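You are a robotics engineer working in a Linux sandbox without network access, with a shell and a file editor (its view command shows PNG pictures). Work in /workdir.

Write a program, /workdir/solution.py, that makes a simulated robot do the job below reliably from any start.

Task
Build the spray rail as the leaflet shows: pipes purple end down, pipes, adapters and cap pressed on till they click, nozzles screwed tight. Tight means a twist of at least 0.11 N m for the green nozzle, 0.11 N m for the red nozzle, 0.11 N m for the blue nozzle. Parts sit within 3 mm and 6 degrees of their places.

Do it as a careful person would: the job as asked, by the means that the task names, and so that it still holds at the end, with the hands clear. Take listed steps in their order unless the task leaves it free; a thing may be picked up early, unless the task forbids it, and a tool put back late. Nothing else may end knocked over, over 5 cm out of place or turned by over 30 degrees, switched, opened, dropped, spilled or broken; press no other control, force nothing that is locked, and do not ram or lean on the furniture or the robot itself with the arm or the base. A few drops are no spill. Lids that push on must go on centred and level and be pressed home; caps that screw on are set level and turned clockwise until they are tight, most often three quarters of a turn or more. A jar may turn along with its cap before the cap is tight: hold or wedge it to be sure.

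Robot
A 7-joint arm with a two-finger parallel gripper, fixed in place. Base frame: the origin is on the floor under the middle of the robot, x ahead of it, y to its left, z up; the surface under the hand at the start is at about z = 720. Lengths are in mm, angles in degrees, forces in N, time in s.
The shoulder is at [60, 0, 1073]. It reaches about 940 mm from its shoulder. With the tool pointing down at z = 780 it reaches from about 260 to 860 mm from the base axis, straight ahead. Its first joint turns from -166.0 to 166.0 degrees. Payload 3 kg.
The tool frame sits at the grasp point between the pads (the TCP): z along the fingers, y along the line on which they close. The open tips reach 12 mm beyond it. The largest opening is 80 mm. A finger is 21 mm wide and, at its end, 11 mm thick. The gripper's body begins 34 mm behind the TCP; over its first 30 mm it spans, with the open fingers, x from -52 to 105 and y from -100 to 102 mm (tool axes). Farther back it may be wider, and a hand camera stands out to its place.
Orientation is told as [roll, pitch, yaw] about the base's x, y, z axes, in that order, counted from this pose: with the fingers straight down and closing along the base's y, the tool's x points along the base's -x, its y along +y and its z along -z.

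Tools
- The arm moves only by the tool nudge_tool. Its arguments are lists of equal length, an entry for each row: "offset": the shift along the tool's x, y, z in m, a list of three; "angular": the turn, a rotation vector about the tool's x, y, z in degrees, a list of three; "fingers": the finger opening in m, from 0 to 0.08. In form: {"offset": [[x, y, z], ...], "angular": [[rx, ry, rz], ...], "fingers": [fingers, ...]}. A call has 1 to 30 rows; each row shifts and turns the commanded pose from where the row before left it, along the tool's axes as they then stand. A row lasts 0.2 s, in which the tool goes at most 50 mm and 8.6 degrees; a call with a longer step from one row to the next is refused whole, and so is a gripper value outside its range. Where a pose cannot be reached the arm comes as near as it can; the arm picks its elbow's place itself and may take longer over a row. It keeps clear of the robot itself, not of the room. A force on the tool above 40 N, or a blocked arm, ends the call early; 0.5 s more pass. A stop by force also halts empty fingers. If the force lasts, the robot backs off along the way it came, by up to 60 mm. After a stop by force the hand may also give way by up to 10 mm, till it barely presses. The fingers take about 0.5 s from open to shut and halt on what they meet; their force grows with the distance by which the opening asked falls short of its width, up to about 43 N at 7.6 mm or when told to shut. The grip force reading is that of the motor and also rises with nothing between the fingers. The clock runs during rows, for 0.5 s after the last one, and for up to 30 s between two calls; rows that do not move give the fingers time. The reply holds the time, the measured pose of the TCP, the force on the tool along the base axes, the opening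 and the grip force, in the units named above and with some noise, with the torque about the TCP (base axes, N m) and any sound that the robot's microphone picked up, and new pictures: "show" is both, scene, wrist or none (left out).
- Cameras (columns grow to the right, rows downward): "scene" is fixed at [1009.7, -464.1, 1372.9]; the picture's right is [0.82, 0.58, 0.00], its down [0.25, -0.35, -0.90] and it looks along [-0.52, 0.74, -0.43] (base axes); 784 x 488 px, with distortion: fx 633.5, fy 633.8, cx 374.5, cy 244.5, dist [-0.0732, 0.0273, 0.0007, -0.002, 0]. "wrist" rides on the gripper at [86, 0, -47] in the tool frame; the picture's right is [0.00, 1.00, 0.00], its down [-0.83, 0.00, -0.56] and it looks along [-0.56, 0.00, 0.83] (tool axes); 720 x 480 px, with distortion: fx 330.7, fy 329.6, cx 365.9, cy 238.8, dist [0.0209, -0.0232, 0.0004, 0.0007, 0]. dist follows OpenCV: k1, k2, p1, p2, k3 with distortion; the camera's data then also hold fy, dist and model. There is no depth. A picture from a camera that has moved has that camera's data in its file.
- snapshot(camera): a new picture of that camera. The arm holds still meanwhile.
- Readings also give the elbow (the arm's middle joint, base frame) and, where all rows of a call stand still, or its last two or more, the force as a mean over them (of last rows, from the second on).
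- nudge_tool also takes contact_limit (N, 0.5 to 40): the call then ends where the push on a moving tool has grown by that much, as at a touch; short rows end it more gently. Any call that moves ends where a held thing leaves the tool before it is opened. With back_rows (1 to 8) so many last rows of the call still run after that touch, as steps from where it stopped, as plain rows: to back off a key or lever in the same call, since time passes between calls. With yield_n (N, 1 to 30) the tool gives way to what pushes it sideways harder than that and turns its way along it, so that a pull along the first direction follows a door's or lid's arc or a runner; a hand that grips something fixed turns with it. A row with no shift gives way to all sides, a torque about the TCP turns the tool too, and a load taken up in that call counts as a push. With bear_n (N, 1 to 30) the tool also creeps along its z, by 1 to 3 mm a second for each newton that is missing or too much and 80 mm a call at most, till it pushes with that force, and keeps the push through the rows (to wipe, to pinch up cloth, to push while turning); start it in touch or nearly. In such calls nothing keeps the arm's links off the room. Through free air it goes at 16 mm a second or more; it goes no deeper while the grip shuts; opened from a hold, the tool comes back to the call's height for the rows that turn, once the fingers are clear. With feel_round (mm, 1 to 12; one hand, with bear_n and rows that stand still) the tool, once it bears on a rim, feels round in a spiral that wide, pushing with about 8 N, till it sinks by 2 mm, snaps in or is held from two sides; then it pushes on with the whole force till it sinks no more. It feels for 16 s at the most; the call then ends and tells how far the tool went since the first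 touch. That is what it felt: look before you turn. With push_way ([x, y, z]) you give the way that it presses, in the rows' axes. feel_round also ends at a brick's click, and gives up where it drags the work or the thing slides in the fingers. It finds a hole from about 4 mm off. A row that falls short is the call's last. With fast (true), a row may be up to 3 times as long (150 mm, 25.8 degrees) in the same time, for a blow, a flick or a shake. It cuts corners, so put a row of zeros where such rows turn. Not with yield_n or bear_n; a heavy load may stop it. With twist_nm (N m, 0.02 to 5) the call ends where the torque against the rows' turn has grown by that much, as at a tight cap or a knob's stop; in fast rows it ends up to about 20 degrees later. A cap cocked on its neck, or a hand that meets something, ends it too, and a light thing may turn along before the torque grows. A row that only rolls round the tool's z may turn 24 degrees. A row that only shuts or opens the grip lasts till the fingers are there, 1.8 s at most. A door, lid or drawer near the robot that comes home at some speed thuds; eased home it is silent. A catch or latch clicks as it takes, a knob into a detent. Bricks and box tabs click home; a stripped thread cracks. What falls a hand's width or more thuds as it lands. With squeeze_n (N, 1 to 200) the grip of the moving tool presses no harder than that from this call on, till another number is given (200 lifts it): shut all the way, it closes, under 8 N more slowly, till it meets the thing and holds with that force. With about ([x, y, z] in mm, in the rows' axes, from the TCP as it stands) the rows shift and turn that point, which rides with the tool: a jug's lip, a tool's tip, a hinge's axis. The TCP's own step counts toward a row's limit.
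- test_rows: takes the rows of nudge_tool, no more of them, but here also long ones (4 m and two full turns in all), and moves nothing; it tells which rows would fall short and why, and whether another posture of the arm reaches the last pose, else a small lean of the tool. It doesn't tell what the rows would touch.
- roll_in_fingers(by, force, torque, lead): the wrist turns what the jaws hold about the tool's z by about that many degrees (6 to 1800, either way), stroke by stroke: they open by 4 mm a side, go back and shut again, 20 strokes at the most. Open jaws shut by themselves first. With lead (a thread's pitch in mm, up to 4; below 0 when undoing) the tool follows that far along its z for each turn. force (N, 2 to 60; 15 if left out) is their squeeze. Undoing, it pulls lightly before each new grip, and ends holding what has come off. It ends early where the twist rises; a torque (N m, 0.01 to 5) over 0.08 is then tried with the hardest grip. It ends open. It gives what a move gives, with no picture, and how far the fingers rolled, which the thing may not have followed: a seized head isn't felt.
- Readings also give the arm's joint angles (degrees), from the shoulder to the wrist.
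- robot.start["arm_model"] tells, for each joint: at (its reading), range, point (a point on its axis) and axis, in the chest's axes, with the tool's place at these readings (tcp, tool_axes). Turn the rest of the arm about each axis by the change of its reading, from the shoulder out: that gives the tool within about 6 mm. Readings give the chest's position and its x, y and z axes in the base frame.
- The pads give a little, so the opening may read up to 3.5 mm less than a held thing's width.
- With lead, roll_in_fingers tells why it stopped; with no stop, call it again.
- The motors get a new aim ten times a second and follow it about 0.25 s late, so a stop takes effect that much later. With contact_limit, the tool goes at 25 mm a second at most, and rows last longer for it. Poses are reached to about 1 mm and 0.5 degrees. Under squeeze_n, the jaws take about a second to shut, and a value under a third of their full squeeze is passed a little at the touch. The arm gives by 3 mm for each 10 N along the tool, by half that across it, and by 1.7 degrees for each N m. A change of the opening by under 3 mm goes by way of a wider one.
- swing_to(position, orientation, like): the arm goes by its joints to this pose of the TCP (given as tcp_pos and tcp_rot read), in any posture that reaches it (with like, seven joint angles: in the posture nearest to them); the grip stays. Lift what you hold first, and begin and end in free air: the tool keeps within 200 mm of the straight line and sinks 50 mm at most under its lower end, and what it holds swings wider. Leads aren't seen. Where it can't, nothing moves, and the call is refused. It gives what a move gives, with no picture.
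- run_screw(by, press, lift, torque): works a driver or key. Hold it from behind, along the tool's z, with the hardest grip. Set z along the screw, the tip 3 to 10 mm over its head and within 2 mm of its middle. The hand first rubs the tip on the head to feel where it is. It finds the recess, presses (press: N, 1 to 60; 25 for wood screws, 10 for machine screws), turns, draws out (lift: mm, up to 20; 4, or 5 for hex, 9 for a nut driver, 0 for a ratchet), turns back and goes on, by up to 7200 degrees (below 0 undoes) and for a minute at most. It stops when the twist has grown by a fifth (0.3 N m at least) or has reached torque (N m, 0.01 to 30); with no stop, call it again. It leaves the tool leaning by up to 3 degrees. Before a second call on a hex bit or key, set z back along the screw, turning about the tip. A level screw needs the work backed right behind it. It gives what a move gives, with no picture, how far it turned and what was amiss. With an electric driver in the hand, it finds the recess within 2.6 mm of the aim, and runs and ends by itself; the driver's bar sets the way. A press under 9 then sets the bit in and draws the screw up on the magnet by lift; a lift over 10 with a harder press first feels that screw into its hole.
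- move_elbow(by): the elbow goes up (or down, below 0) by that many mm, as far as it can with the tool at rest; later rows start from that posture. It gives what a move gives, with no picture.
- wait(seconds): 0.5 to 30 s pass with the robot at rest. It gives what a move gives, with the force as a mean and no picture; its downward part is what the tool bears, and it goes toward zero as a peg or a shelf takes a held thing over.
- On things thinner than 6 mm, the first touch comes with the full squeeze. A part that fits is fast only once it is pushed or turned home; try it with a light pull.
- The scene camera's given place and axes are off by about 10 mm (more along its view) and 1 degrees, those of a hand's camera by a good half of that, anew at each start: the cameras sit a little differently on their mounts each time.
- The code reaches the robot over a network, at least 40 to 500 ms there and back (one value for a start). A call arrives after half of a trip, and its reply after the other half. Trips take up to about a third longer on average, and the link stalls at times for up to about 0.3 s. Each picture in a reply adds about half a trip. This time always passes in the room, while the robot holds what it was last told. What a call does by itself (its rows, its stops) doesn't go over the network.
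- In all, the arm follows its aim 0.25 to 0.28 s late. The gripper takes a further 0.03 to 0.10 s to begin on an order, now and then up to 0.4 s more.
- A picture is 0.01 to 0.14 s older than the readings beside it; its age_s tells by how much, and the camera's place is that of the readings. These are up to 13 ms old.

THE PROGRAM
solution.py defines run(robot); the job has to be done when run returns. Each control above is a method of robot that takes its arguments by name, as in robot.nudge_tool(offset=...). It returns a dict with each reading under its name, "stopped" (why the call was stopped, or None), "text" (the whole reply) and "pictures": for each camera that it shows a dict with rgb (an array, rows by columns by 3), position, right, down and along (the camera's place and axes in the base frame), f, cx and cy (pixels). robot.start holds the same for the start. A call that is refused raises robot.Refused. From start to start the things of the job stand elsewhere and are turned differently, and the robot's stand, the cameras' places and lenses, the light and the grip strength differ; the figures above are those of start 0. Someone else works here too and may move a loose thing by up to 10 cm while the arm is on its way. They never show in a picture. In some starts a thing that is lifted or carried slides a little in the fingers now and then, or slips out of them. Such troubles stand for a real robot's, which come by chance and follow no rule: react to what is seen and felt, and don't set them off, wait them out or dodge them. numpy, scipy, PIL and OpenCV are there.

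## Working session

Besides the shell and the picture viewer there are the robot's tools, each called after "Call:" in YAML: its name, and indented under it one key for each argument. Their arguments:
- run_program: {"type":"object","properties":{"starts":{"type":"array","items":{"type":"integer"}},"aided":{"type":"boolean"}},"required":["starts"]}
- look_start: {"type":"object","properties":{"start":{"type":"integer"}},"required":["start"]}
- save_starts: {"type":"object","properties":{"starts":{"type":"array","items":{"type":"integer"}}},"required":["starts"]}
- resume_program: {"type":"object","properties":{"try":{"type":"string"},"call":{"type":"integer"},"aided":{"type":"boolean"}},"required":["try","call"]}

Start 0 reads:
t: 0.0
tcp_pos: [475.1, 246.7, 1034.6]
tcp_rot: [0.0, 0.0, 0.0]
wrist_force: [0.1, -0.7, 0.3]
moment: [0.01, 0.0, -0.02]
finger_gap: 80.1
finger_force: 0.0
joint angles: [30.7, -8.6, 0.1, 134.1, 0.0, 54.5, 30.7]
elbow: [92.0, 17.4, 1398.8]
chest position: [0.1, -0.1, 1072.9]
chest axes: [[1.0, 0.0002, 0.0], [-0.0002, 1.0, 0.0], [0.0, 0.0, 1.0]]
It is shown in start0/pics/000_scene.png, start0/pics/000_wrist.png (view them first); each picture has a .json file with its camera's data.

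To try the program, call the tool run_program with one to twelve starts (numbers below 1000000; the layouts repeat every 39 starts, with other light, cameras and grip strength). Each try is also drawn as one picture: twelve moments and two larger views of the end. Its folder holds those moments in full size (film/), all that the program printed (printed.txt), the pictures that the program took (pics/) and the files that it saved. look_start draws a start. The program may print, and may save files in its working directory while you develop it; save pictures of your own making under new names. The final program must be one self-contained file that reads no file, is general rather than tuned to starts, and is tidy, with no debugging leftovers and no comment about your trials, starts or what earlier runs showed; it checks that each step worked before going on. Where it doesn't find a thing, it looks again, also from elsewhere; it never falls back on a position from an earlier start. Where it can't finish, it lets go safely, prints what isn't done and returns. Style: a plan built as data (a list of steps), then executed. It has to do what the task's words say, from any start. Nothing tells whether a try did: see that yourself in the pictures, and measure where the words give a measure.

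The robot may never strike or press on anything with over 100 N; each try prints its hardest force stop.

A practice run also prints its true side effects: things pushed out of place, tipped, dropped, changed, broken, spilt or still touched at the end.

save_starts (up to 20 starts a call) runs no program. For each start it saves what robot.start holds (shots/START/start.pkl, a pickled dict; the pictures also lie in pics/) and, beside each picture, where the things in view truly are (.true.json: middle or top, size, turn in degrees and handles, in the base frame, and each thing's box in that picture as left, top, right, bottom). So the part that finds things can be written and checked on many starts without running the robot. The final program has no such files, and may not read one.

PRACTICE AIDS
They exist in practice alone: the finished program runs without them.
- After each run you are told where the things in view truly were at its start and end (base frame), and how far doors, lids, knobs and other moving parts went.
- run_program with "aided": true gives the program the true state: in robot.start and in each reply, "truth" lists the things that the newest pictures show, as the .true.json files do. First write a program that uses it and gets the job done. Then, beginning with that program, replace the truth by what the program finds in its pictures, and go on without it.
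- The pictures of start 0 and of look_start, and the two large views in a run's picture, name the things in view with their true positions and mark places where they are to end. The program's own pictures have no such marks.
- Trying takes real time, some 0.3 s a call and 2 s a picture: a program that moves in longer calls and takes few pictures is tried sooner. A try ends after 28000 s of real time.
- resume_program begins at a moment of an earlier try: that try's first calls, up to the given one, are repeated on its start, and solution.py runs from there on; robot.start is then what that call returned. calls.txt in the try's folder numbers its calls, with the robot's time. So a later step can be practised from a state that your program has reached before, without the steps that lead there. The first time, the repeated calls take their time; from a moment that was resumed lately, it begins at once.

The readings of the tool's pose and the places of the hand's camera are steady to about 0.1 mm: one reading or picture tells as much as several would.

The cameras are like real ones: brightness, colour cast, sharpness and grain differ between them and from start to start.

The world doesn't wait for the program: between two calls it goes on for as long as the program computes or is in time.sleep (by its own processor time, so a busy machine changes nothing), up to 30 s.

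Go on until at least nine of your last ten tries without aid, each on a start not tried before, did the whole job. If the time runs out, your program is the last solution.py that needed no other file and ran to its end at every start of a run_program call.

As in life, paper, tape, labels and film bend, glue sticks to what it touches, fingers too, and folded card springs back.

```bash
cd /workdir; ls -laR . | head -50; cat start0/pics/*.json; nproc; free -g; python3 -c "import cv2, numpy, scipy; print(cv2.__version__, numpy.__version__, scipy.__version__)"; pip list 2>/dev/null
```

```text
.:
total 16
drwxr-xr-x  4 agent agent 4096 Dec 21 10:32 .
drwxr-xr-x 22 root  root  4096 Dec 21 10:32 ..
drwxr-xr-x  2 agent agent 4096 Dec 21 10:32 pics
drwxr-xr-x  3 agent agent 4096 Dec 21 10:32 start0

./pics:
total 8
drwxr-xr-x 2 agent agent 4096 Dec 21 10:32 .
drwxr-xr-x 4 agent agent 4096 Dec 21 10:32 ..

./start0:
total 12
drwxr-xr-x 3 agent agent 4096 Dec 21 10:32 .
drwxr-xr-x 4 agent agent 4096 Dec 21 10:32 ..
drwxr-xr-x 2 agent agent 4096 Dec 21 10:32 pics

./start0/pics:
total 992
drwxr-xr-x 2 agent agent   4096 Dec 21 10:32 .
drwxr-xr-x 3 agent agent   4096 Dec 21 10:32 ..
-rw-r--r-- 1 agent agent    274 Jan  1  1970 000_scene.json
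-rw-r--r-- 1 agent agent 531963 Jan  1  1970 000_scene.png
-rw-r--r-- 1 agent agent    272 Jan  1  1970 000_wrist.json
-rw-r--r-- 1 agent agent 464892 Jan  1  1970 000_wrist.png
{"position": [1009.7, -464.1, 1372.9], "right": [0.8167, 0.577, 0.0], "down": [0.2471, -0.3497, -0.9037], "along": [-0.5215, 0.7381, -0.4282], "f": 633.5, "cx": 374.5, "cy": 244.5, "fy": 633.8, "dist": [-0.0732, 0.0273, 0.0007, -0.002, 0], "model": "radial", "age_s": 0.031}{"position": [389.2, 247.1, 1082.3], "right": [0.0012, 1.0, -0.0016], "down": [0.8273, -0.0001, 0.5618], "along": [0.5618, -0.002, -0.8273], "f": 330.7, "cx": 365.9, "cy": 238.8, "fy": 329.6, "dist": [0.0209, -0.0232, 0.0004, 0.0007, 0], "model": "radial", "age_s": 0.035}2
               total        used        free      shared  buff/cache   available
Mem:               3           0           3           0           0           3
Swap:              0           0           0
4.12.0 2.3.5 1.16.1
```

View /workdir/start0/pics/000_scene.png

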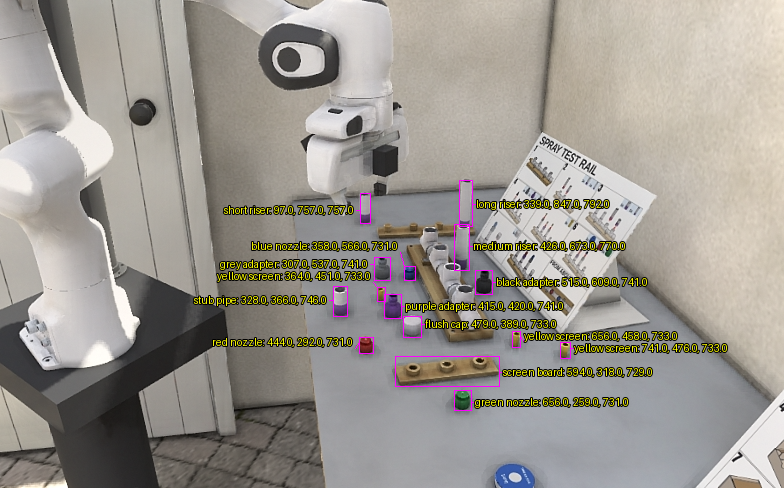

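View /workdir/start0/pics/000_wrist.png

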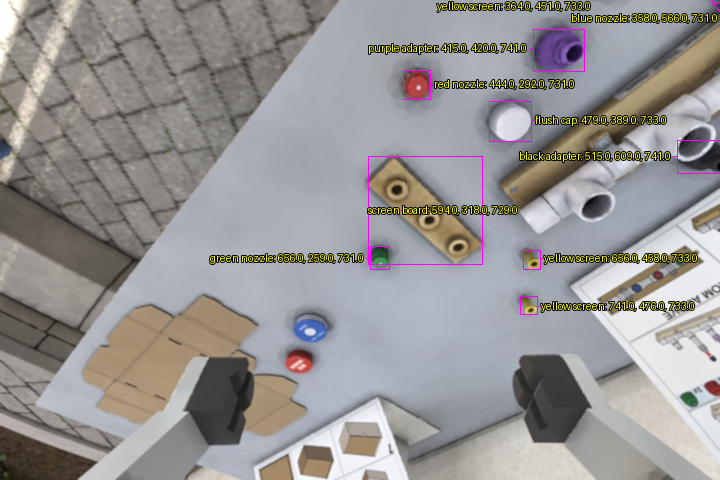

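Call:
save_starts:
  starts: [0,1,2,3,4,5,6,7,8,9,10,11,12,13,14,15,16,17,18,19]

```text
shots/0: start.pkl, pics/000_scene.true.json, pics/000_wrist.true.json
shots/1: start.pkl, pics/000_scene.true.json, pics/000_wrist.true.json
shots/2: start.pkl, pics/000_scene.true.json, pics/000_wrist.true.json
shots/3: start.pkl, pics/000_scene.true.json, pics/000_wrist.true.json
shots/4: start.pkl, pics/000_scene.true.json, pics/000_wrist.true.json
shots/5: start.pkl, pics/000_scene.true.json, pics/000_wrist.true.json
shots/6: start.pkl, pics/000_scene.true.json, pics/000_wrist.true.json
shots/7: start.pkl, pics/000_scene.true.json, pics/000_wrist.true.json
shots/8: start.pkl, pics/000_scene.true.json, pics/000_wrist.true.json
shots/9: start.pkl, pics/000_scene.true.json, pics/000_wrist.true.json
shots/10: start.pkl, pics/000_scene.true.json, pics/000_wrist.true.json
shots/11: start.pkl, pics/000_scene.true.json, pics/000_wrist.true.json
shots/12: start.pkl, pics/000_scene.true.json, pics/000_wrist.true.json
shots/13: start.pkl, pics/000_scene.true.json, pics/000_wrist.true.json
shots/14: start.pkl, pics/000_scene.true.json, pics/000_wrist.true.json
shots/15: start.pkl, pics/000_scene.true.json, pics/000_wrist.true.json
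shots/16: start.pkl, pics/000_scene.true.json, pics/000_wrist.true.json
shots/17: start.pkl, pics/000_scene.true.json, pics/000_wrist.true.json
shots/18: start.pkl, pics/000_scene.true.json, pics/000_wrist.true.json
shots/19: start.pkl, pics/000_scene.true.json, pics/000_wrist.true.json
```

Call:
look_start:
  start: 1

```text
t: 0.0
tcp_pos: [512.0, 226.3, 990.2]
tcp_rot: [0.0, 0.0, 0.0]
wrist_force: [-0.1, 0.2, 0.3]
moment: [-0.03, -0.01, 0.0]
finger_gap: 79.9
finger_force: 0.1
joint angles: [25.4, -1.2, 1.2, 132.9, 0.0, 48.4, 26.6]
elbow: [130.0, 34.5, 1389.3]
chest position: [0.2, -0.1, 1072.9]
chest axes: [[1.0, 0.0, 0.0], [0.0, 1.0, 0.0], [0.0, 0.0, 1.0]]
pictures: runs/002_start1/pics/000_scene.png, runs/002_start1/pics/000_wrist.png
```

Call:
save_starts:
  starts: [20,21,22,23,24,25,26,27,28]

```text
shots/20: start.pkl, pics/000_scene.true.json, pics/000_wrist.true.json
shots/21: start.pkl, pics/000_scene.true.json, pics/000_wrist.true.json
shots/22: start.pkl, pics/000_scene.true.json, pics/000_wrist.true.json
shots/23: start.pkl, pics/000_scene.true.json, pics/000_wrist.true.json
shots/24: start.pkl, pics/000_scene.true.json, pics/000_wrist.true.json
shots/25: start.pkl, pics/000_scene.true.json, pics/000_wrist.true.json
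shots/26: start.pkl, pics/000_scene.true.json, pics/000_wrist.true.json
shots/27: start.pkl, pics/000_scene.true.json, pics/000_wrist.true.json
shots/28: start.pkl, pics/000_scene.true.json, pics/000_wrist.true.json
```

```bash
cd /workdir; ls -R shots/0 runs; cat shots/0/pics/000_scene.true.json; echo; python3 -c "
import pickle
d=pickle.load(open('shots/0/start.pkl','rb'))
for k,v in d.items():
    if k=='pictures':
        for c,p in v.items(): print(c,{a:(b if a!='rgb' else b.shape) for a,b in p.items()})
    else: print(k,repr(v))
"
```

```text
runs:
002_start1

runs/002_start1:
pics

runs/002_start1/pics:
000_scene.json
000_scene.png
000_wrist.json
000_wrist.png

shots/0:
pics
start.pkl

shots/0/pics:
000_scene.json
000_scene.png
000_scene.true.json
000_wrist.json
000_wrist.png
000_wrist.true.json
{"time_s": 0.0, "things": [{"name": "yellow screen", "centre": [656.0, 458.0, 733.0], "size": [16.0, 16.0, 26.0], "yaw": -30.0, "tilt": 0, "foot_top_z": [720.0, 746.0], "box": [512, 331, 520, 347]}, {"name": "yellow screen", "centre": [364.0, 451.0, 733.0], "size": [16.0, 16.0, 26.0], "yaw": 51.0, "tilt": 0, "foot_top_z": [720.0, 746.0], "box": [377, 287, 385, 301]}, {"name": "yellow screen", "centre": [741.0, 476.0, 733.0], "size": [16.0, 16.0, 26.0], "yaw": -130.0, "tilt": 0, "foot_top_z": [720.0, 746.0], "box": [560, 342, 570, 358]}, {"name": "long riser", "centre": [339.0, 847.0, 792.0], "size": [27.0, 27.0, 125.0], "yaw": -50.0, "tilt": 0, "foot_top_z": [730.0, 855.0], "box": [459, 180, 472, 226]}, {"name": "short riser", "centre": [97.0, 757.0, 757.0], "size": [27.0, 27.0, 75.0], "yaw": 99.0, "tilt": 0, "foot_top_z": [720.0, 795.0], "box": [360, 193, 370, 223]}, {"name": "medium riser", "centre": [426.0, 673.0, 770.0], "size": [27.0, 27.0, 100.0], "yaw": -76.0, "tilt":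 0, "foot_top_z": [720.0, 820.0], "box": [454, 224, 469, 270]}, {"name": "stub pipe", "centre": [328.0, 366.0, 746.0], "size": [27.0, 27.0, 52.0], "yaw": -171.0, "tilt": 0, "foot_top_z": [720.0, 772.0], "box": [333, 286, 347, 316]}, {"name": "black adapter", "centre": [515.0, 609.0, 741.0], "size": [33.0, 33.0, 42.0], "yaw": -25.0, "tilt": 0, "foot_top_z": [720.0, 762.0], "box": [475, 270, 492, 294]}, {"name": "purple adapter", "centre": [415.0, 420.0, 741.0], "size": [33.0, 33.0, 42.0], "yaw": 105.0, "tilt": 0, "foot_top_z": [720.0, 762.0], "box": [384, 294, 401, 318]}, {"name": "grey adapter", "centre": [307.0, 537.0, 741.0], "size": [33.0, 33.0, 42.0], "yaw": 112.0, "tilt": 0, "foot_top_z": [720.0, 762.0], "box": [374, 257, 390, 280]}, {"name": "green nozzle", "centre": [656.0, 259.0, 731.0], "size": [25.0, 25.0, 23.0], "yaw": 88.0, "tilt": 0, "foot_top_z": [720.0, 743.0], "box": [454, 390, 471, 410]}, {"name": "red nozzle", "centre": [444.0, 292.0, 731.0], "size": [25.0, 25.0, 23.0], "yaw": 46.0, "tilt": 0, "foot_top_z": [720.0, 743.0], "box": [359, 337, 373, 353]}, {"name": "blue nozzle", "centre": [358.0, 566.0, 731.0], "size": [25.0, 25.0, 23.0], "yaw": 107.0, "tilt": 0, "foot_top_z": [720.0, 743.0], "box": [404, 266, 415, 280]}, {"name": "flush cap", "centre": [479.0, 389.0, 733.0], "size": [33.0, 33.0, 27.0], "yaw": -48.0, "tilt": 0, "foot_top_z": [720.0, 747.0], "box": [403, 316, 421, 337]}, {"name": "screen board", "centre": [594.0, 318.0, 729.0], "size": [44.0, 170.0, 18.0], "yaw": -45.0, "tilt": 0, "foot_top_z": [720.0, 738.0], "box": [395, 356, 499, 386]}]}
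stopped None
text 't: 0.0\ntcp_pos: [475.1, 246.7, 1034.6]\ntcp_rot: [0.0, 0.0, 0.0]\nwrist_force: [0.1, -0.7, 0.3]\nmoment: [0.01, 0.0, -0.02]\nfinger_gap: 80.1\nfinger_force: 0.0\njoint angles: [30.7, -8.6, 0.1, 134.1, 0.0, 54.5, 30.7]\nelbow: [92.0, 17.4, 1398.8]\nchest position: [0.1, -0.1, 1072.9]\nchest axes: [[1.0, 0.0002, 0.0], [-0.0002, 1.0, 0.0], [0.0, 0.0, 1.0]]'
t 0.0
tcp_pos [475.1, 246.7, 1034.6]
tcp_rot [0.0, 0.0, 0.0]
wrist_force [0.1, -0.7, 0.3]
moment [0.01, 0.0, -0.02]
finger_gap 80.1
finger_force 0.0
joint angles [30.7, -8.6, 0.1, 134.1, 0.0, 54.5, 30.7]
elbow [92.0, 17.4, 1398.8]
chest position [0.1, -0.1, 1072.9]
chest axes [[1.0, 0.0002, 0.0], [-0.0002, 1.0, 0.0], [0.0, 0.0, 1.0]]
scene {'position': array([1009.7, -464.1, 1372.9]), 'right': array([0.8167, 0.577 , 0.    ]), 'down': array([ 0.2471, -0.3497, -0.9037]), 'along': array([-0.5215,  0.7381, -0.4282]), 'f': 633.5, 'cx': 374.5, 'cy': 244.5, 'fy': 633.8, 'dist': array([-0.0732,  0.0273,  0.0007, -0.002 ,  0.    ]), 'model': 'radial', 'age_s': 0.031, 'rgb': (488, 784, 3)}
wrist {'position': array([ 389.2,  247.1, 1082.3]), 'right': array([ 0.0012,  1.    , -0.0016]), 'down': array([ 8.273e-01, -1.000e-04,  5.618e-01]), 'along': array([ 0.5618, -0.002 , -0.8273]), 'f': 330.7, 'cx': 365.9, 'cy': 238.8, 'fy': 329.6, 'dist': array([ 0.0209, -0.0232,  0.0004,  0.0007,  0.    ]), 'model': 'radial', 'age_s': 0.035, 'rgb': (480, 720, 3)}
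arm_model {'at': [30.66, -8.56, 0.07, 134.09, 0.01, 54.47, 30.7], 'range': [[-164.0, 164.0], [-99.0, 99.0], [-164.0, 164.0], [6.0, 174.0], [-164.0, 164.0], [-33.0, 179.0], [-209.0, 119.0]], 'point': [[60.0, 0.0, 0.0], [60.0, 0.0, 0.0], [19.5, -24.0, 312.5], [89.7, 17.7, 324.8], [399.5, 201.8, 168.7], [399.5, 201.8, 168.7], [475.2, 246.8, 61.7]], 'axis': [[0.0, 0.0, 1.0], [-0.5099, 0.8602, 0.0], [-0.128, -0.0759, 0.9889], [-0.5109, 0.8597, -0.0002], [0.6996, 0.4157, -0.5812], [-0.5108, 0.8597, -0.0001], [0.0, -0.0001, -1.0]], 'slides': [False, False, False, False, False, False, False], 'tcp': [475.2, 246.7, -38.3], 'tool_axes': [[-1.0, -0.0002, 0.0], [-0.0002, 1.0, -0.0001], [0.0, -0.0001, -1.0]]}
```

View /workdir/runs/002_start1/pics/000_scene.png

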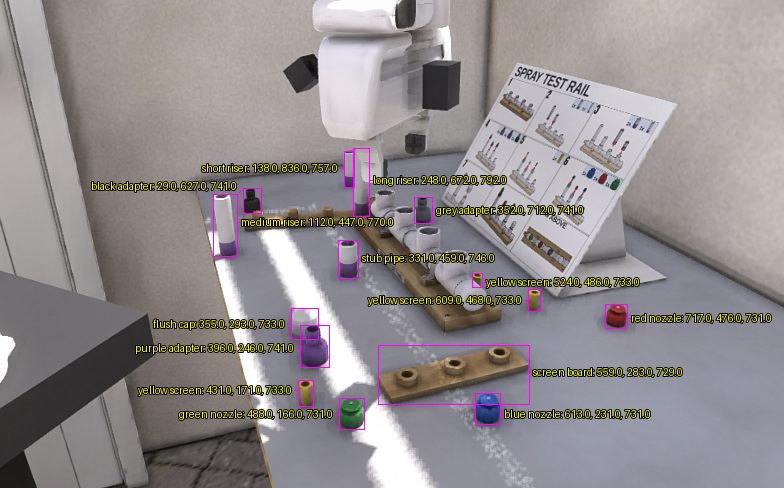

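View /workdir/runs/002_start1/pics/000_wrist.png

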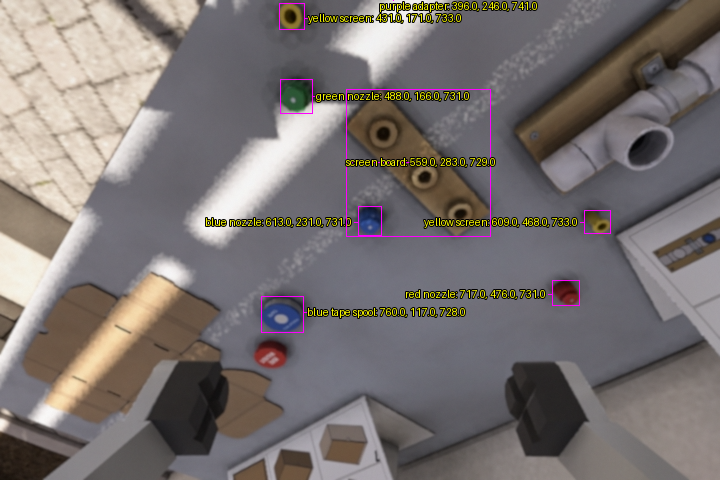

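```bash
cd /workdir; mkdir -p v; python3 -c "
import cv2, numpy as np
ims=[cv2.imread(f'shots/{i}/pics/000_scene.png') for i in range(2,14)]
ims=[cv2.resize(i,(588,366),interpolation=cv2.INTER_AREA) for i in ims]
m=np.vstack([np.hstack(ims[r*3:r*3+3]) for r in range(4)])
cv2.imwrite('v/m.png',m)
"
python3 -c "
import json,pickle
for i in range(29):
    d=pickle.load(open(f'shots/{i}/start.pkl','rb'))
    T={}
    for c in ['scene','wrist']:
        for t in json.load(open(f'shots/{i}/pics/000_{c}.true.json'))['things']:
            T[(t['name'],tuple(t['centre']))]=t
    print(i,d['tcp_pos'],d['tcp_rot'],d['chest position'],d['pictures']['scene']['position'],len(T), [ (k[0],k[1],v['yaw']) for k,v in T.items() if 'board' in k[0]], [ (k[0],v['foot_top_z'],v['tilt']) for k,v in T.items() if 'riser' in k[0] and v['tilt']>0])
"
```

```text
0 [475.1, 246.7, 1034.6] [0.0, 0.0, 0.0] [0.1, -0.1, 1072.9] [1009.7 -464.1 1372.9] 15 [('screen board', (594.0, 318.0, 729.0), -45.0)] []
1 [512.0, 226.3, 990.2] [0.0, 0.0, 0.0] [0.2, -0.1, 1072.9] [ 721.  -252.9 1140.1] 16 [('screen board', (559.0, 283.0, 729.0), -45.0)] []
2 [497.8, -115.6, 1042.9] [0.0, 0.0, 0.0] [0.0, -0.2, 1072.9] [ 418.7 -736.3 1132.3] 15 [('screen board', (645.0, -295.0, 729.0), -90.0)] [('short riser', [717.0, 749.0], 90)]
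3 [53.0, 491.3, 994.1] [0.0, 0.0, 0.0] [0.1, -0.0, 1073.0] [ 624.6 -528.1 1352.9] 15 [('peg board', (228.0, 776.0, 733.0), -41.0)] []
4 [262.8, 406.7, 1076.4] [0.0, 0.0, 0.0] [-0.1, -0.0, 1073.1] [ 801.1 -286.1 1235.1] 15 [('peg board', (232.0, 660.0, 733.0), -39.0)] []
5 [411.9, 283.1, 1090.6] [0.0, 0.0, 0.0] [0.1, -0.1, 1073.2] [ 623.3 -317.4 1134. ] 15 [('screen board', (665.0, 318.0, 729.0), -45.0)] []
6 [213.3, 460.2, 1003.3] [0.0, 0.0, 0.0] [-0.0, 0.0, 1072.8] [ 795.4 -423.1 1376.5] 16 [('screen board', (452.0, 318.0, 729.0), -45.0)] []
7 [5.3, 478.6, 1093.1] [0.0, 0.0, 0.0] [-0.1, 0.1, 1073.0] [ 694.4 -337.8 1061.1] 14 [] []
8 [232.2, 403.0, 1098.8] [0.0, 0.0, 0.0] [-0.0, 0.1, 1073.0] [ 727.8 -195.9 1187.4] 14 [] []
9 [136.3, 398.2, 1046.9] [0.0, 0.0, 0.0] [0.2, 0.0, 1073.1] [ 678.  -301.5 1124.4] 15 [('peg board', (139.0, 684.0, 733.0), -49.0)] []
10 [-12.8, 377.7, 1031.1] [0.0, 0.0, 0.0] [0.1, -0.0, 1073.0] [ 744.7 -718.6 1350.2] 14 [] []
11 [161.8, 440.9, 999.6] [0.0, 0.0, 0.0] [0.1, 0.2, 1073.0] [ 650.5 -395.8 1182.6] 15 [('peg board', (176.0, 584.0, 733.0), -34.0)] []
12 [482.7, 25.1, 1013.9] [0.0, 0.0, 0.0] [-0.1, -0.0, 1073.2] [  943.7 -1043.5  1559.3] 15 [('screen board', (629.0, 212.0, 729.0), -45.0)] []
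13 [-112.4, 472.1, 1084.2] [0.0, 0.0, 0.0] [-0.1, 0.2, 1073.0] [ 684.8 -293.5 1134.5] 14 [] [('short riser', [715.0, 752.0], 90)]
14 [54.1, 418.0, 1004.2] [0.0, 0.0, 0.0] [-0.1, 0.0, 1072.9] [ 570.8 -302.6 1232.5] 15 [('peg board', (144.0, 726.0, 733.0), -38.0)] []
15 [203.5, 370.2, 1003.7] [0.0, 0.0, 0.0] [0.0, -0.1, 1073.0] [ 577.6 -340.5 1260.7] 15 [('peg board', (272.0, 627.0, 733.0), -35.0)] []
16 [-128.7, 505.1, 992.3] [0.0, 0.0, 0.0] [0.1, 0.1, 1073.1] [ 800.3 -208.3 1133.2] 15 [('peg board', (143.0, 618.0, 733.0), -54.0)] []
17 [-42.5, 483.3, 1035.8] [0.0, 0.0, 0.0] [0.1, -0.2, 1073.0] [ 365.1 -411.8 1116.2] 15 [('peg board', (145.0, 682.0, 733.0), -53.0)] []
18 [390.9, 290.1, 1049.5] [0.0, 0.0, 0.0] [-0.1, 0.2, 1073.0] [ 745.  -301.2 1202.4] 15 [('screen board', (399.0, 235.0, 729.0), -30.0)] []
19 [504.9, 54.7, 1071.7] [0.0, 0.0, 0.0] [-0.1, -0.1, 1072.8] [-302.6 -509.3 1139.9] 14 [] []
20 [-224.1, 513.0, 1038.6] [0.0, 0.0, 0.0] [0.0, 0.0, 1073.0] [ 647.1 -273.1 1197.2] 14 [] []
21 [380.6, 396.4, 1066.7] [0.0, 0.0, 0.0] [0.1, -0.1, 1073.1] [ 374.7 -522.6 1229.4] 16 [('peg board', (163.0, 529.0, 733.0), -45.0)] []
22 [214.1, 492.4, 1064.0] [0.0, 0.0, 0.0] [-0.0, -0.1, 1072.9] [ 788.1 -250.2 1084.1] 15 [('peg board', (191.0, 737.0, 733.0), -60.0)] []
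23 [-68.2, 480.5, 1071.1] [0.1, 0.0, 0.0] [-0.0, 0.2, 1073.0] [1050.2 -653.5 1198.3] 13 [] []
24 [482.4, 51.1, 1045.5] [0.0, 0.0, 0.0] [-0.1, -0.1, 1072.8] [  568.4 -1095.3  1475.4] 16 [('screen board', (594.0, 177.0, 729.0), -45.0)] []
25 [423.7, -148.3, 1078.8] [0.0, 0.0, 0.0] [0.0, -0.2, 1072.8] [ -47.9 -362.8 1226.7] 15 [('screen board', (595.0, -95.0, 729.0), -90.0)] []
26 [253.1, 366.9, 1014.4] [0.0, 0.0, 0.0] [-0.0, 0.1, 1073.1] [ 714.9 -701.3 1183.7] 15 [('peg board', (256.0, 653.0, 733.0), -48.0)] []
27 [204.8, 452.6, 1077.3] [0.0, 0.0, 0.0] [0.2, 0.0, 1073.1] [ 462.6 -370.6 1132.3] 15 [('peg board', (198.0, 629.0, 733.0), -45.0)] []
28 [346.3, 439.7, 1067.5] [0.0, 0.0, 0.0] [0.2, -0.0, 1072.9] [ 441.9 -412.5 1258.4] 15 [('screen board', (495.0, 198.0, 729.0), -23.0)] []
```

View /workdir/v/m.png

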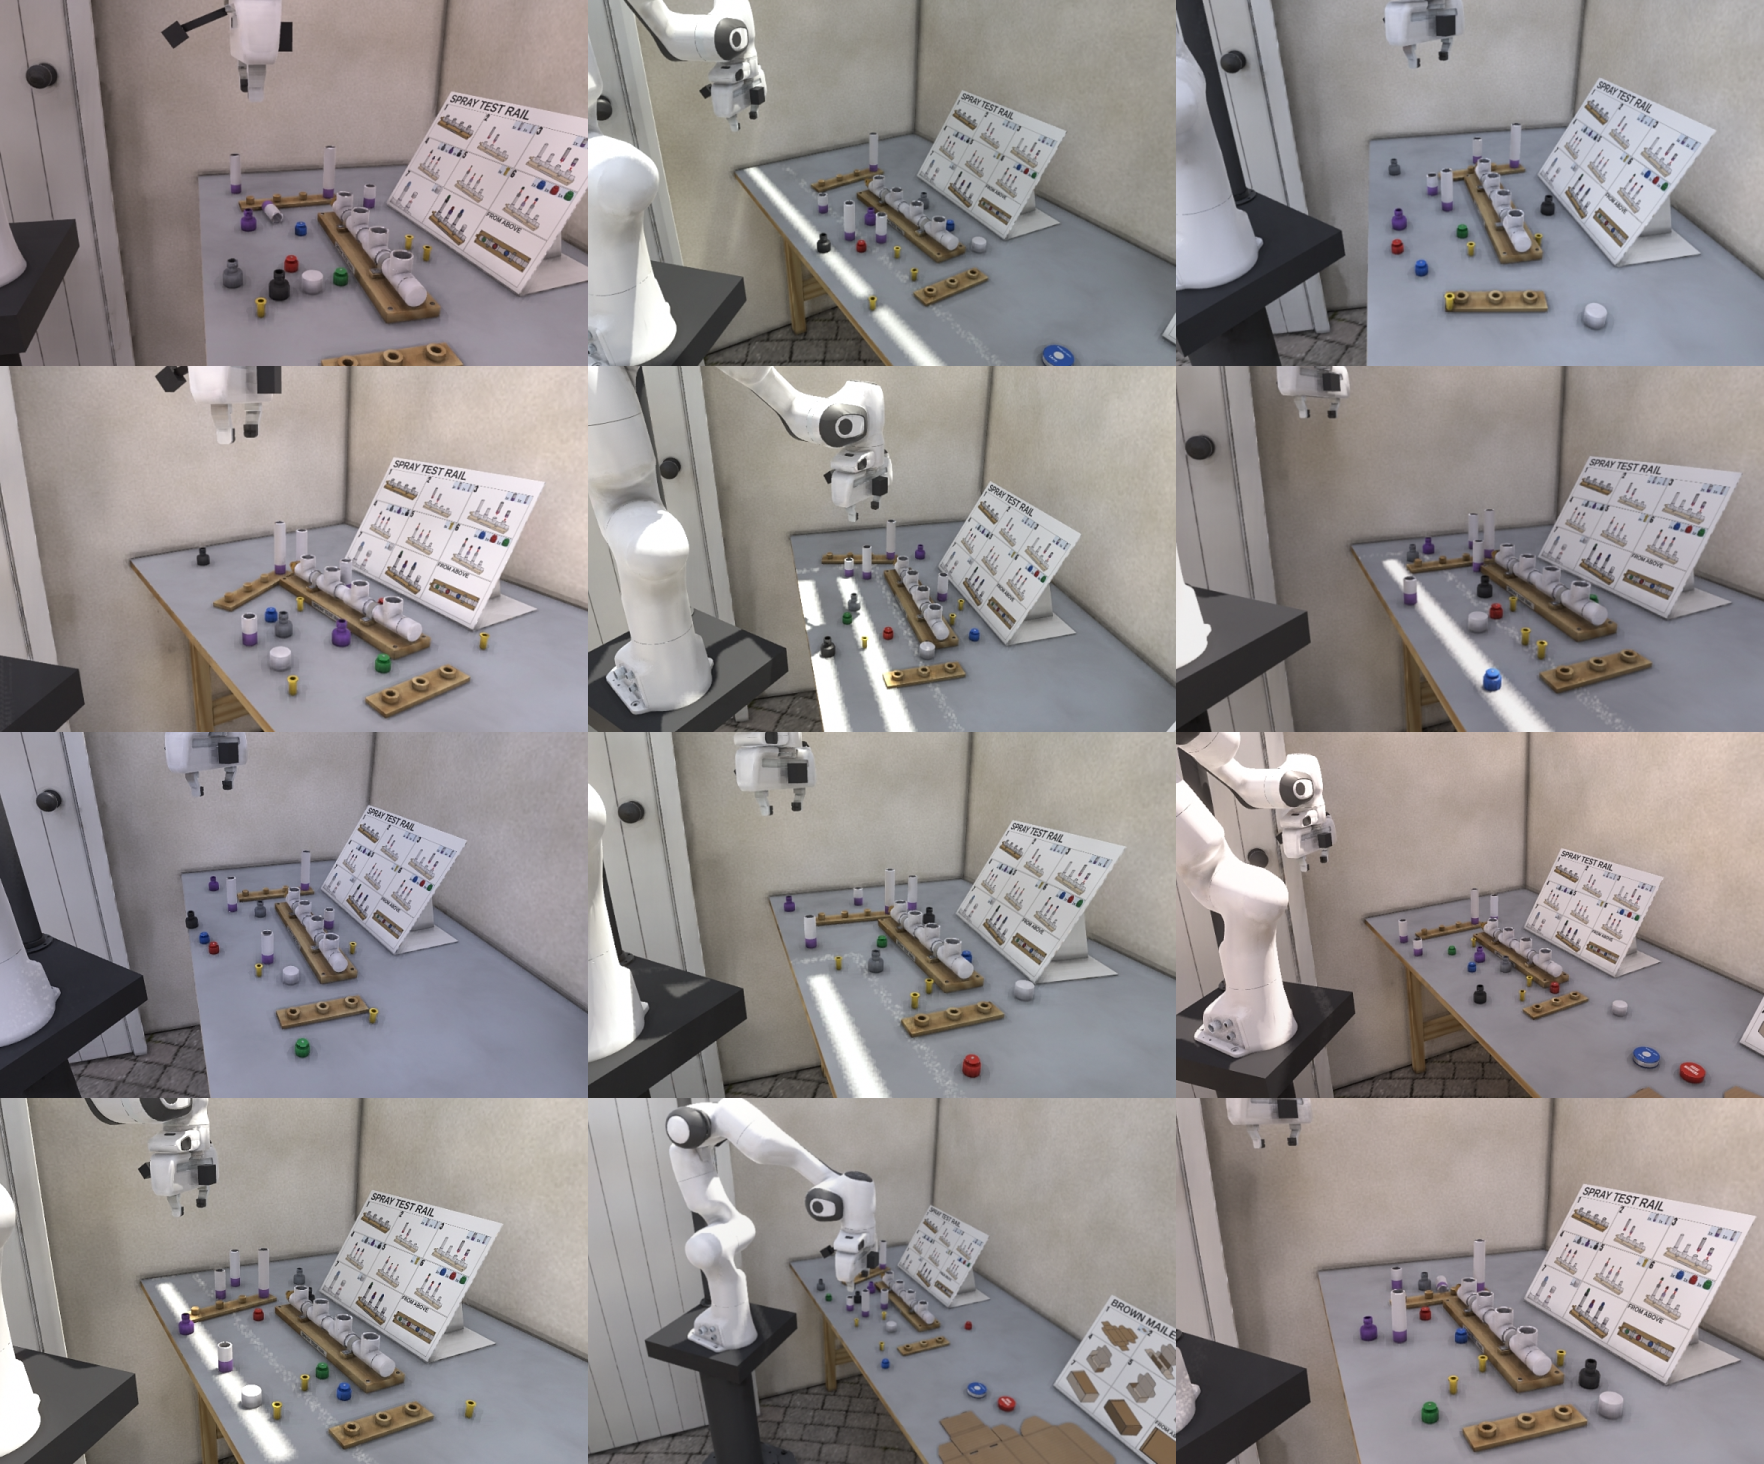

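```bash
cd /workdir; cat > lib0.py <<'EOF'
import numpy as np, cv2, pickle, time
from scipy.spatial.transform import Rotation as Rot
R0 = np.diag([-1.0, 1.0, -1.0])
def rpy2R(rpy): return Rot.from_euler('xyz', rpy, degrees=True).as_matrix() @ R0
def R2rpy(R): return Rot.from_matrix(R @ R0).as_euler('xyz', degrees=True)
def down(yaw, pitch=0.0):
    return Rot.from_euler('z', yaw, degrees=True).as_matrix() @ Rot.from_euler('y', pitch, degrees=True).as_matrix() @ R0
class Arm:
    def __init__(s, robot):
        s.r = robot; s.last = robot.start
        s.p = np.array(s.last['tcp_pos'], float); s.R = rpy2R(s.last['tcp_rot']); s.g = 80.0; s.n = 0
    def sync(s):
        s.p = np.array(s.last['tcp_pos'], float); s.R = rpy2R(s.last['tcp_rot'])
    def go(s, p=None, R=None, g=None, step=40, astep=8, tail=0, **kw):
        p = s.p if p is None else np.array(p, float); R = s.R if R is None else R
        if g is not None: s.g = g
        rv = Rot.from_matrix(s.R.T @ R).as_rotvec(degrees=True)
        n = int(max(1, np.ceil(np.linalg.norm(p - s.p) / step), np.ceil(np.linalg.norm(rv) / astep)))
        d = (p - s.p) / n; Rc = s.R; rows = []
        dR = Rot.from_rotvec(rv / n, degrees=True).as_matrix()
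        for i in range(n):
            rows.append(((Rc.T @ d / 1000).tolist(), (rv / n).tolist())); Rc = Rc @ dR
        rows += [([0,0,0],[0,0,0])] * tail
        for k in range(0, len(rows), 30):
            ch = rows[k:k+30]
            s.last = s.r.nudge_tool(offset=[c[0] for c in ch], angular=[c[1] for c in ch], fingers=[s.g/1000]*len(ch), **kw)
            if s.last['stopped']: break
        s.p, s.R = p, R
        if s.last['stopped']: s.sync()
        print('go', np.round(p,1), kw, '->', s.last['text'].replace('\n', ' | '))
        return s.last
    def snap(s, cam='wrist', name=None):
        r = s.r.snapshot(camera=cam)
        s.n += 1
        pickle.dump(r, open(name or f'snap{s.n:02d}.pkl', 'wb'))
        return r
EOF
cat lib0.py > solution.py; cat >> solution.py <<'EOF'
def run(robot):
    a = Arm(robot)
    print(robot.start.keys())
    u = np.array([1,1,0])/2**.5; v = np.array([-1,1,0])/2**.5
    c = np.array([430,560,0.])
    a.go(c - 80*u + [0,0,1020], down(45)); r = a.snap(); print(r.keys(), r['text'])
    a.go(c + 30*u + [0,0,1000], down(45, -20)); a.snap()
    a.go(c + 90*u + [0,0,960], down(45, -20)); a.snap()
    a.go(c + 90*u + 80*v + [0,0,960], down(45, -20)); a.snap()
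    a.go(c + 90*u - 80*v + [0,0,960], down(45, -20)); a.snap()
    a.go(c - 60*u + [0,0,920], down(45, 0)); a.snap()
    print(r.get('truth'))
EOF
```

```text
(no output)
```

Call:
run_program:
  starts: [0]
  aided: true

```text
start 0: the program ran to its end; ended at 12 s after 12 calls; force stops 0; side effects: none; picture: runs/004_start0/film.png
truly, at the start (base frame, mm): yellow screen middle [656.0, 458.0, 733.0], turned -30.0 degrees; yellow screen middle [364.0, 451.0, 733.0], turned 51.0 degrees; yellow screen middle [741.0, 476.0, 733.0], turned -130.0 degrees; long riser middle [339.0, 847.0, 792.0], turned -50.0 degrees; short riser middle [97.0, 757.0, 757.0], turned 99.0 degrees; medium riser middle [426.0, 673.0, 770.0], turned -76.0 degrees; stub pipe middle [328.0, 366.0, 746.0], turned -171.0 degrees; black adapter middle [515.0, 609.0, 741.0], turned -25.0 degrees; purple adapter middle [415.0, 420.0, 741.0], turned 105.0 degrees; grey adapter middle [307.0, 537.0, 741.0], turned 112.0 degrees; green nozzle middle [656.0, 259.0, 731.0], turned 88.0 degrees; red nozzle middle [444.0, 292.0, 731.0], turned 46.0 degrees; blue nozzle middle [358.0, 566.0, 731.0], turned 107.0 degrees; flush cap middle [479.0, 389.0, 733.0], turned -48.0 degrees; screen board middle [594.0, 318.0, 729.0], turned -45.0 degrees
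truly, at the end (base frame, mm): yellow screen middle [656.0, 458.0, 733.0], turned -30.0 degrees; yellow screen middle [364.0, 451.0, 733.0], turned 51.0 degrees; yellow screen middle [741.0, 476.0, 733.0], turned -130.0 degrees; long riser middle [339.0, 847.0, 792.0], turned -50.0 degrees; short riser middle [97.0, 757.0, 757.0], turned 99.0 degrees; medium riser middle [426.0, 673.0, 770.0], turned -76.0 degrees; stub pipe middle [328.0, 366.0, 746.0], turned -171.0 degrees; black adapter middle [515.0, 609.0, 741.0], turned -25.0 degrees; purple adapter middle [415.0, 420.0, 741.0], turned 105.0 degrees; grey adapter middle [307.0, 537.0, 741.0], turned 112.0 degrees; green nozzle middle [656.0, 259.0, 731.0], turned 88.0 degrees; red nozzle middle [444.0, 292.0, 731.0], turned 46.0 degrees; blue nozzle middle [358.0, 566.0, 731.0], turned 107.0 degrees; flush cap middle [479.0, 389.0, 733.0], turned -48.0 degrees; spray rail leaflet middle [615.0, 742.0, 853.0], turned -40.0 degrees; screen board middle [594.0, 318.0, 729.0], turned -45.0 degrees
, 112.7, -8.6, 45.8, 18.4] | elbow: [186.6, 149.8, 1334.9] | joints allow a turn about the tool's z of: [110.0, -250.0] | chest position: [0.0, -0.1, 1072.9] | chest axes: [[1.0, 0.0, 0.0], [0.0, 1.0, 0.0], [0.0, 0.0, 1.0]]
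[{'name': 'yellow screen', 'centre': [656.0, 458.0, 733.0], 'size': [16.0, 16.0, 26.0], 'yaw': -30.0, 'tilt': 0, 'foot_top_z': [720.0, 746.0]}, {'name': 'yellow screen', 'centre': [364.0, 451.0, 733.0], 'size': [16.0, 16.0, 26.0], 'yaw': 51.0, 'tilt': 0, 'foot_top_z': [720.0, 746.0]}, {'name': 'yellow screen', 'centre': [741.0, 476.0, 733.0], 'size': [16.0, 16.0, 26.0], 'yaw': -130.0, 'tilt': 0, 'foot_top_z': [720.0, 746.0]}, {'name': 'long riser', 'centre': [339.0, 847.0, 792.0], 'size': [27.0, 27.0, 125.0], 'yaw': -50.0, 'tilt': 0, 'foot_top_z': [730.0, 855.0]}, {'name': 'short riser', 'centre': [97.0, 757.0, 757.0], 'size': [27.0, 27.0, 75.0], 'yaw': 99.0, 'tilt': 0, 'foot_top_z': [720.0, 795.0]}, {'name': 'medium riser', 'centre': [426.0, 673.0, 770.0], 'size': [27.0, 27.0, 100.0], 'yaw': -76.0, 'tilt': 0, 'foot_top_z': [720.0, 820.0]}, {'name': 'stub pipe', 'centre': [328.0, 366.0, 746.0], 'size': [27.0, 27.0, 52.0], 'yaw': -171.0, 'tilt': 0, 'foot_top_z': [720.0, 772.0]}, {'name': 'black adapter', 'centre': [515.0, 609.0, 741.0], 'size': [33.0, 33.0, 42.0], 'yaw': -25.0, 'tilt': 0, 'foot_top_z': [720.0, 762.0]}, {'name': 'purple adapter', 'centre': [415.0, 420.0, 741.0], 'size': [33.0, 33.0, 42.0], 'yaw': 105.0, 'tilt': 0, 'foot_top_z': [720.0, 762.0]}, {'name': 'grey adapter', 'centre': [307.0, 537.0, 741.0], 'size': [33.0, 33.0, 42.0], 'yaw': 112.0, 'tilt': 0, 'foot_top_z': [720.0, 762.0]}, {'name': 'green nozzle', 'centre': [656.0, 259.0, 731.0], 'size': [25.0, 25.0, 23.0], 'yaw': 88.0, 'tilt': 0, 'foot_top_z': [720.0, 743.0]}, {'name': 'red nozzle', 'centre': [444.0, 292.0, 731.0], 'size': [25.0, 25.0, 23.0], 'yaw': 46.0, 'tilt': 0, 'foot_top_z': [720.0, 743.0]}, {'name': 'blue nozzle', 'centre': [358.0, 566.0, 731.0], 'size': [25.0, 25.0, 23.0], 'yaw': 107.0,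 'tilt': 0, 'foot_top_z': [720.0, 743.0]}, {'name': 'flush cap', 'centre': [479.0, 389.0, 733.0], 'size': [33.0, 33.0, 27.0], 'yaw': -48.0, 'tilt': 0, 'foot_top_z': [720.0, 747.0]}, {'name': 'spray rail leaflet', 'centre': [615.0, 742.0, 853.0], 'size': [420.0, 193.0, 265.0], 'yaw': -40.0, 'tilt': 0, 'foot_top_z': [720.0, 985.0]}, {'name': 'screen board', 'centre': [594.0, 318.0, 729.0], 'size': [44.0, 170.0, 18.0], 'yaw': -45.0, 'tilt': 0, 'foot_top_z': [720.0, 738.0]}]
```

```bash
cd /workdir; ls -R runs/004_start0; cat runs/004_start0/printed.txt | cut -c1-900 | head -30; cat runs/004_start0/calls.txt | cut -c1-200
```

```text
runs/004_start0:
calls.txt
film
film.png
pics
printed.txt
snap01.pkl
snap02.pkl
snap03.pkl
snap04.pkl
snap05.pkl
snap06.pkl
solution.py

runs/004_start0/film:
00_0s.png
01_0s.png
02_6s.png
03_6s.png
04_6s.png
05_6s.png
06_12s.png
07_12s.png
08_12s.png
09_12s.png
10_12s.png
11_12s.png

runs/004_start0/pics:
000_scene.json
000_scene.png
000_wrist.json
000_wrist.png
002_wrist.json
002_wrist.png
004_wrist.json
004_wrist.png
007_wrist.json
007_wrist.png
009_wrist.json
009_wrist.png
011_wrist.json
011_wrist.png
014_wrist.json
014_wrist.png
dict_keys(['stopped', 'text', 't', 'tcp_pos', 'tcp_rot', 'wrist_force', 'moment', 'finger_gap', 'finger_force', 'joint angles', 'elbow', 'chest position', 'chest axes', 'truth', 'pictures', 'arm_model'])
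go [ 373.4  503.4 1020. ] {} -> t: 2.1 | tcp_pos: [373.9, 504.1, 1022.0] | tcp_rot: [0.0, 0.3, 44.9] | wrist_force: [0.4, 0.2, 0.3] | moment: [0.02, 0.01, 0.01] | finger_gap: 80.1 | finger_force: 0.0 | joint angles: [44.0, 11.0, 14.8, 112.2, -3.3, 57.5, 15.5] | elbow: [145.3, 110.6, 1368.9] | joints allow a turn about the tool's z of: [100.0, -230.0] | chest position: [0.1, -0.1, 1072.9] | chest axes: [[1.0, 0.0001, 0.0], [-0.0001, 1.0, 0.0], [0.0, 0.0, 1.0]]
dict_keys(['stopped', 'text', 'taken', 'truth', 'pictures']) taken
go [ 451.2  581.2 1000. ] {} -> t: 4.1 | tcp_pos: [450.7, 581.7, 998.2] | tcp_rot: [0.1, -20.0, 45.0] | wrist_force: [0.7, -0.3, -0.2] | moment: [0.02, 0.03, -0.04] | finger_gap: 80.1 | finger_force: 0.0 | joint angles: [46.0, 22.5, 11.3, 105.6, -14.4, 33.3, 21.4] | elbow: [181.8, 152.9, 1336.3] | joints allow a turn about the tool's z of: [140.0, -250.0] | chest position: [0.2, -0.0, 1072.9] | chest axes: [[1.0, 0.0, -0.0001], [0.0, 1.0, -0.0001], [0.0001, 0.0001, 1.0]]
go [493.6 623.6 960. ] {} -> t: 5.7 | tcp_pos: [496.4, 624.0, 959.8] | tcp_rot: [0.2, -20.0, 45.0] | wrist_force: [-0.5, -0.5, 1.0] | moment: [0.0, -0.02, 0.01] | finger_gap: 80.1 | finger_force: 0.0 | joint angles: [46.8, 35.8, 10.2, 90.3, -15.4, 35.4, 20.1] | elbow: [220.4, 193.5, 1283.0] | joints allow a turn about the tool's z of: [130.0, -250.0] | chest position: [0.0, -0.2, 1072.9] | chest axes: [[1.0, 0.0, 0.0001], [0.0, 1.0, 0.0001], [-0.0001, -0.0001, 1.0]]
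go [437.1 680.2 960. ] {} -> t: 7.3 | tcp_pos: [438.3, 678.7, 959.1] | tcp_rot: [0.0, -20.1, 45.0] | wrist_force: [-0.5, -0.9, -0.3] | moment: [0.04, -0.01, -0.02] | finger_gap: 80.1 | finger_force: 0.0 | joint angles: [54.2, 38.8, 9.1, 85.0, -17.9, 38.3, 27.7] | elbow: [201.2, 218.1, 1265.9] | joints allow a turn about the tool's z of: [120.0, -250.0] | chest position: [0.2, -0.1, 1072.9] | chest axes: [[1.0, 0.0, -0.0001], [0.0, 1.0, 0.0], [0.0001, 0.0, 1.0]]
go [550.2 567.1 960. ] {} -> t: 9.3 | tcp_pos: [547.8, 569.7, 957.8] | tcp_rot: [0.3, -20.1, 45.1] | wrist_force: [0.7, 0.0, -0.1] | moment: [-0.04, -0.02, -0.02] | finger_gap: 80.1 | finger_force: 0.1 | joint angles: [39.6, 33.9, 11.4, 94.2, -13.0, 32.8, 12.5] | elbow: [238.3, 166.8, 1289.3] | joints allow a turn about the tool's z of: [140.0, -240.0] | chest position: [0.0, -0.1, 1072.9] | chest axes: [[1.0, -0.0001, 0.0001], [0.0001, 1.0, 0.0], [-0.0001, 0.0, 1.0]]
go [387.6 517.6 920. ] {} -> t: 11.6 | tcp_pos: [387.4, 519.2, 919.3] | tcp_rot: [-0.2, -0.2, 45.1] | wrist_force: [-0.2, 1.0, 0.3] | moment: [0.0, 0.0, -0.01] | finger_gap: 80.1 | finger_force: 0.1 | joint angles: [42.9, 22.5, 15.7, 112.7, -8.6, 45.8, 18.4] | elbow: [186.6, 149.8, 1334.9] | joints allow a turn about the tool's z of: [110.0, -250.0] | chest position: [0.0, -0.1, 1072.9] | chest axes: [[1.0, 0.0, 0.0], [0.0, 1.0, 0.0], [0.0, 0.0, 1.0]]
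[{'name': 'yellow screen', 'centre': [656.0, 458.0, 733.0], 'size': [16.0, 16.0, 26.0], 'yaw': -30.0, 'tilt': 0, 'foot_top_z': [720.0, 746.0]}, {'name': 'yellow screen', 'centre': [364.0, 451.0, 733.0], 'size': [16.0, 16.0, 26.0], 'yaw': 51.0, 'tilt': 0, 'foot_top_z': [720.0, 746.0]}, {'name': 'yellow screen', 'centre': [741.0, 476.0, 733.0], 'size': [16.0, 16.0, 26.0], 'yaw': -130.0, 'tilt': 0, 'foot_top_z': [720.0, 746.0]}, {'name': 'long riser', 'centre': [339.0, 847.0, 792.0], 'size': [27.0, 27.0, 125.0], 'yaw': -50.0, 'tilt': 0, 'foot_top_z': [730.0, 855.0]}, {'name': 'short riser', 'centre': [97.0, 757.0, 757.0], 'size': [27.0, 27.0, 75.0], 'yaw': 99.0, 'tilt': 0, 'foot_top_z': [720.0, 795.0]}, {'name': 'medium riser', 'centre': [426.0, 673.0, 770.0], 'size': [27.0, 27.0, 100.0], 'yaw': -76.0, 'tilt': 0, 'foot_top_z': [720.0, 820.0]}, {'name': 'stub pipe', 'centre': [328.0, 366.0, 
1 2.1 s nudge_tool
2 2.4 s snapshot
3 4.1 s nudge_tool
4 4.4 s snapshot
5 5.7 s nudge_tool
6 6.0 s snapshot
7 7.3 s nudge_tool
8 7.5 s snapshot
9 9.3 s nudge_tool
10 9.5 s snapshot
11 11.6 s nudge_tool
12 11.9 s snapshot
```

View /workdir/runs/004_start0/film.png

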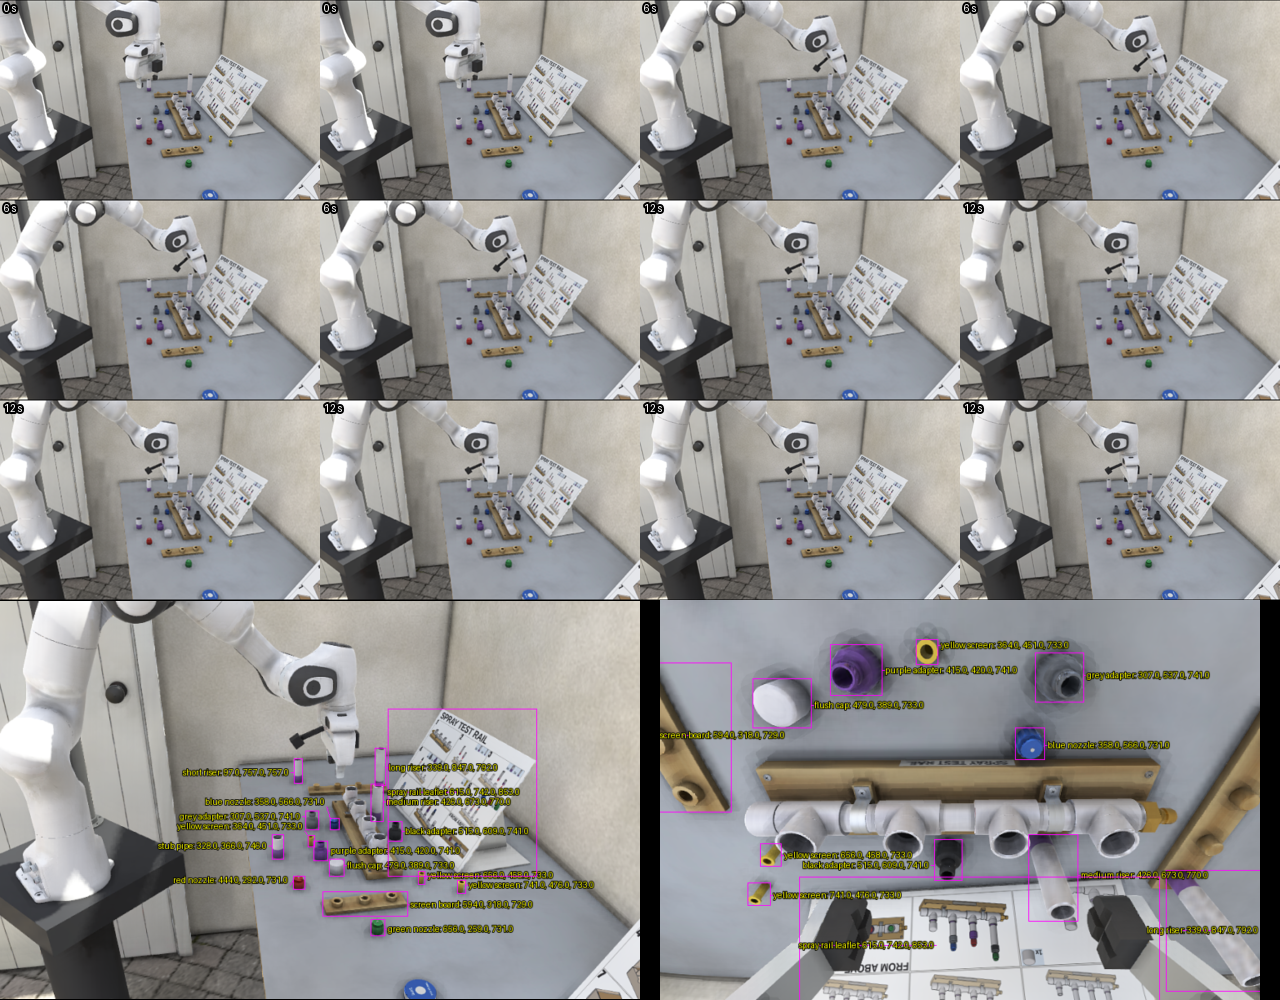

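```bash
cd /workdir; python3 -c "
import cv2, numpy as np
fs=['002','004','007','009','011','014']
ims=[cv2.imread(f'runs/004_start0/pics/{i}_wrist.png')[::-1,::-1] for i in fs]
m=np.vstack([np.hstack(ims[r*2:r*2+2]) for r in range(3)])
cv2.imwrite('v/m.png',m)
"
```

```text
(no output)
```

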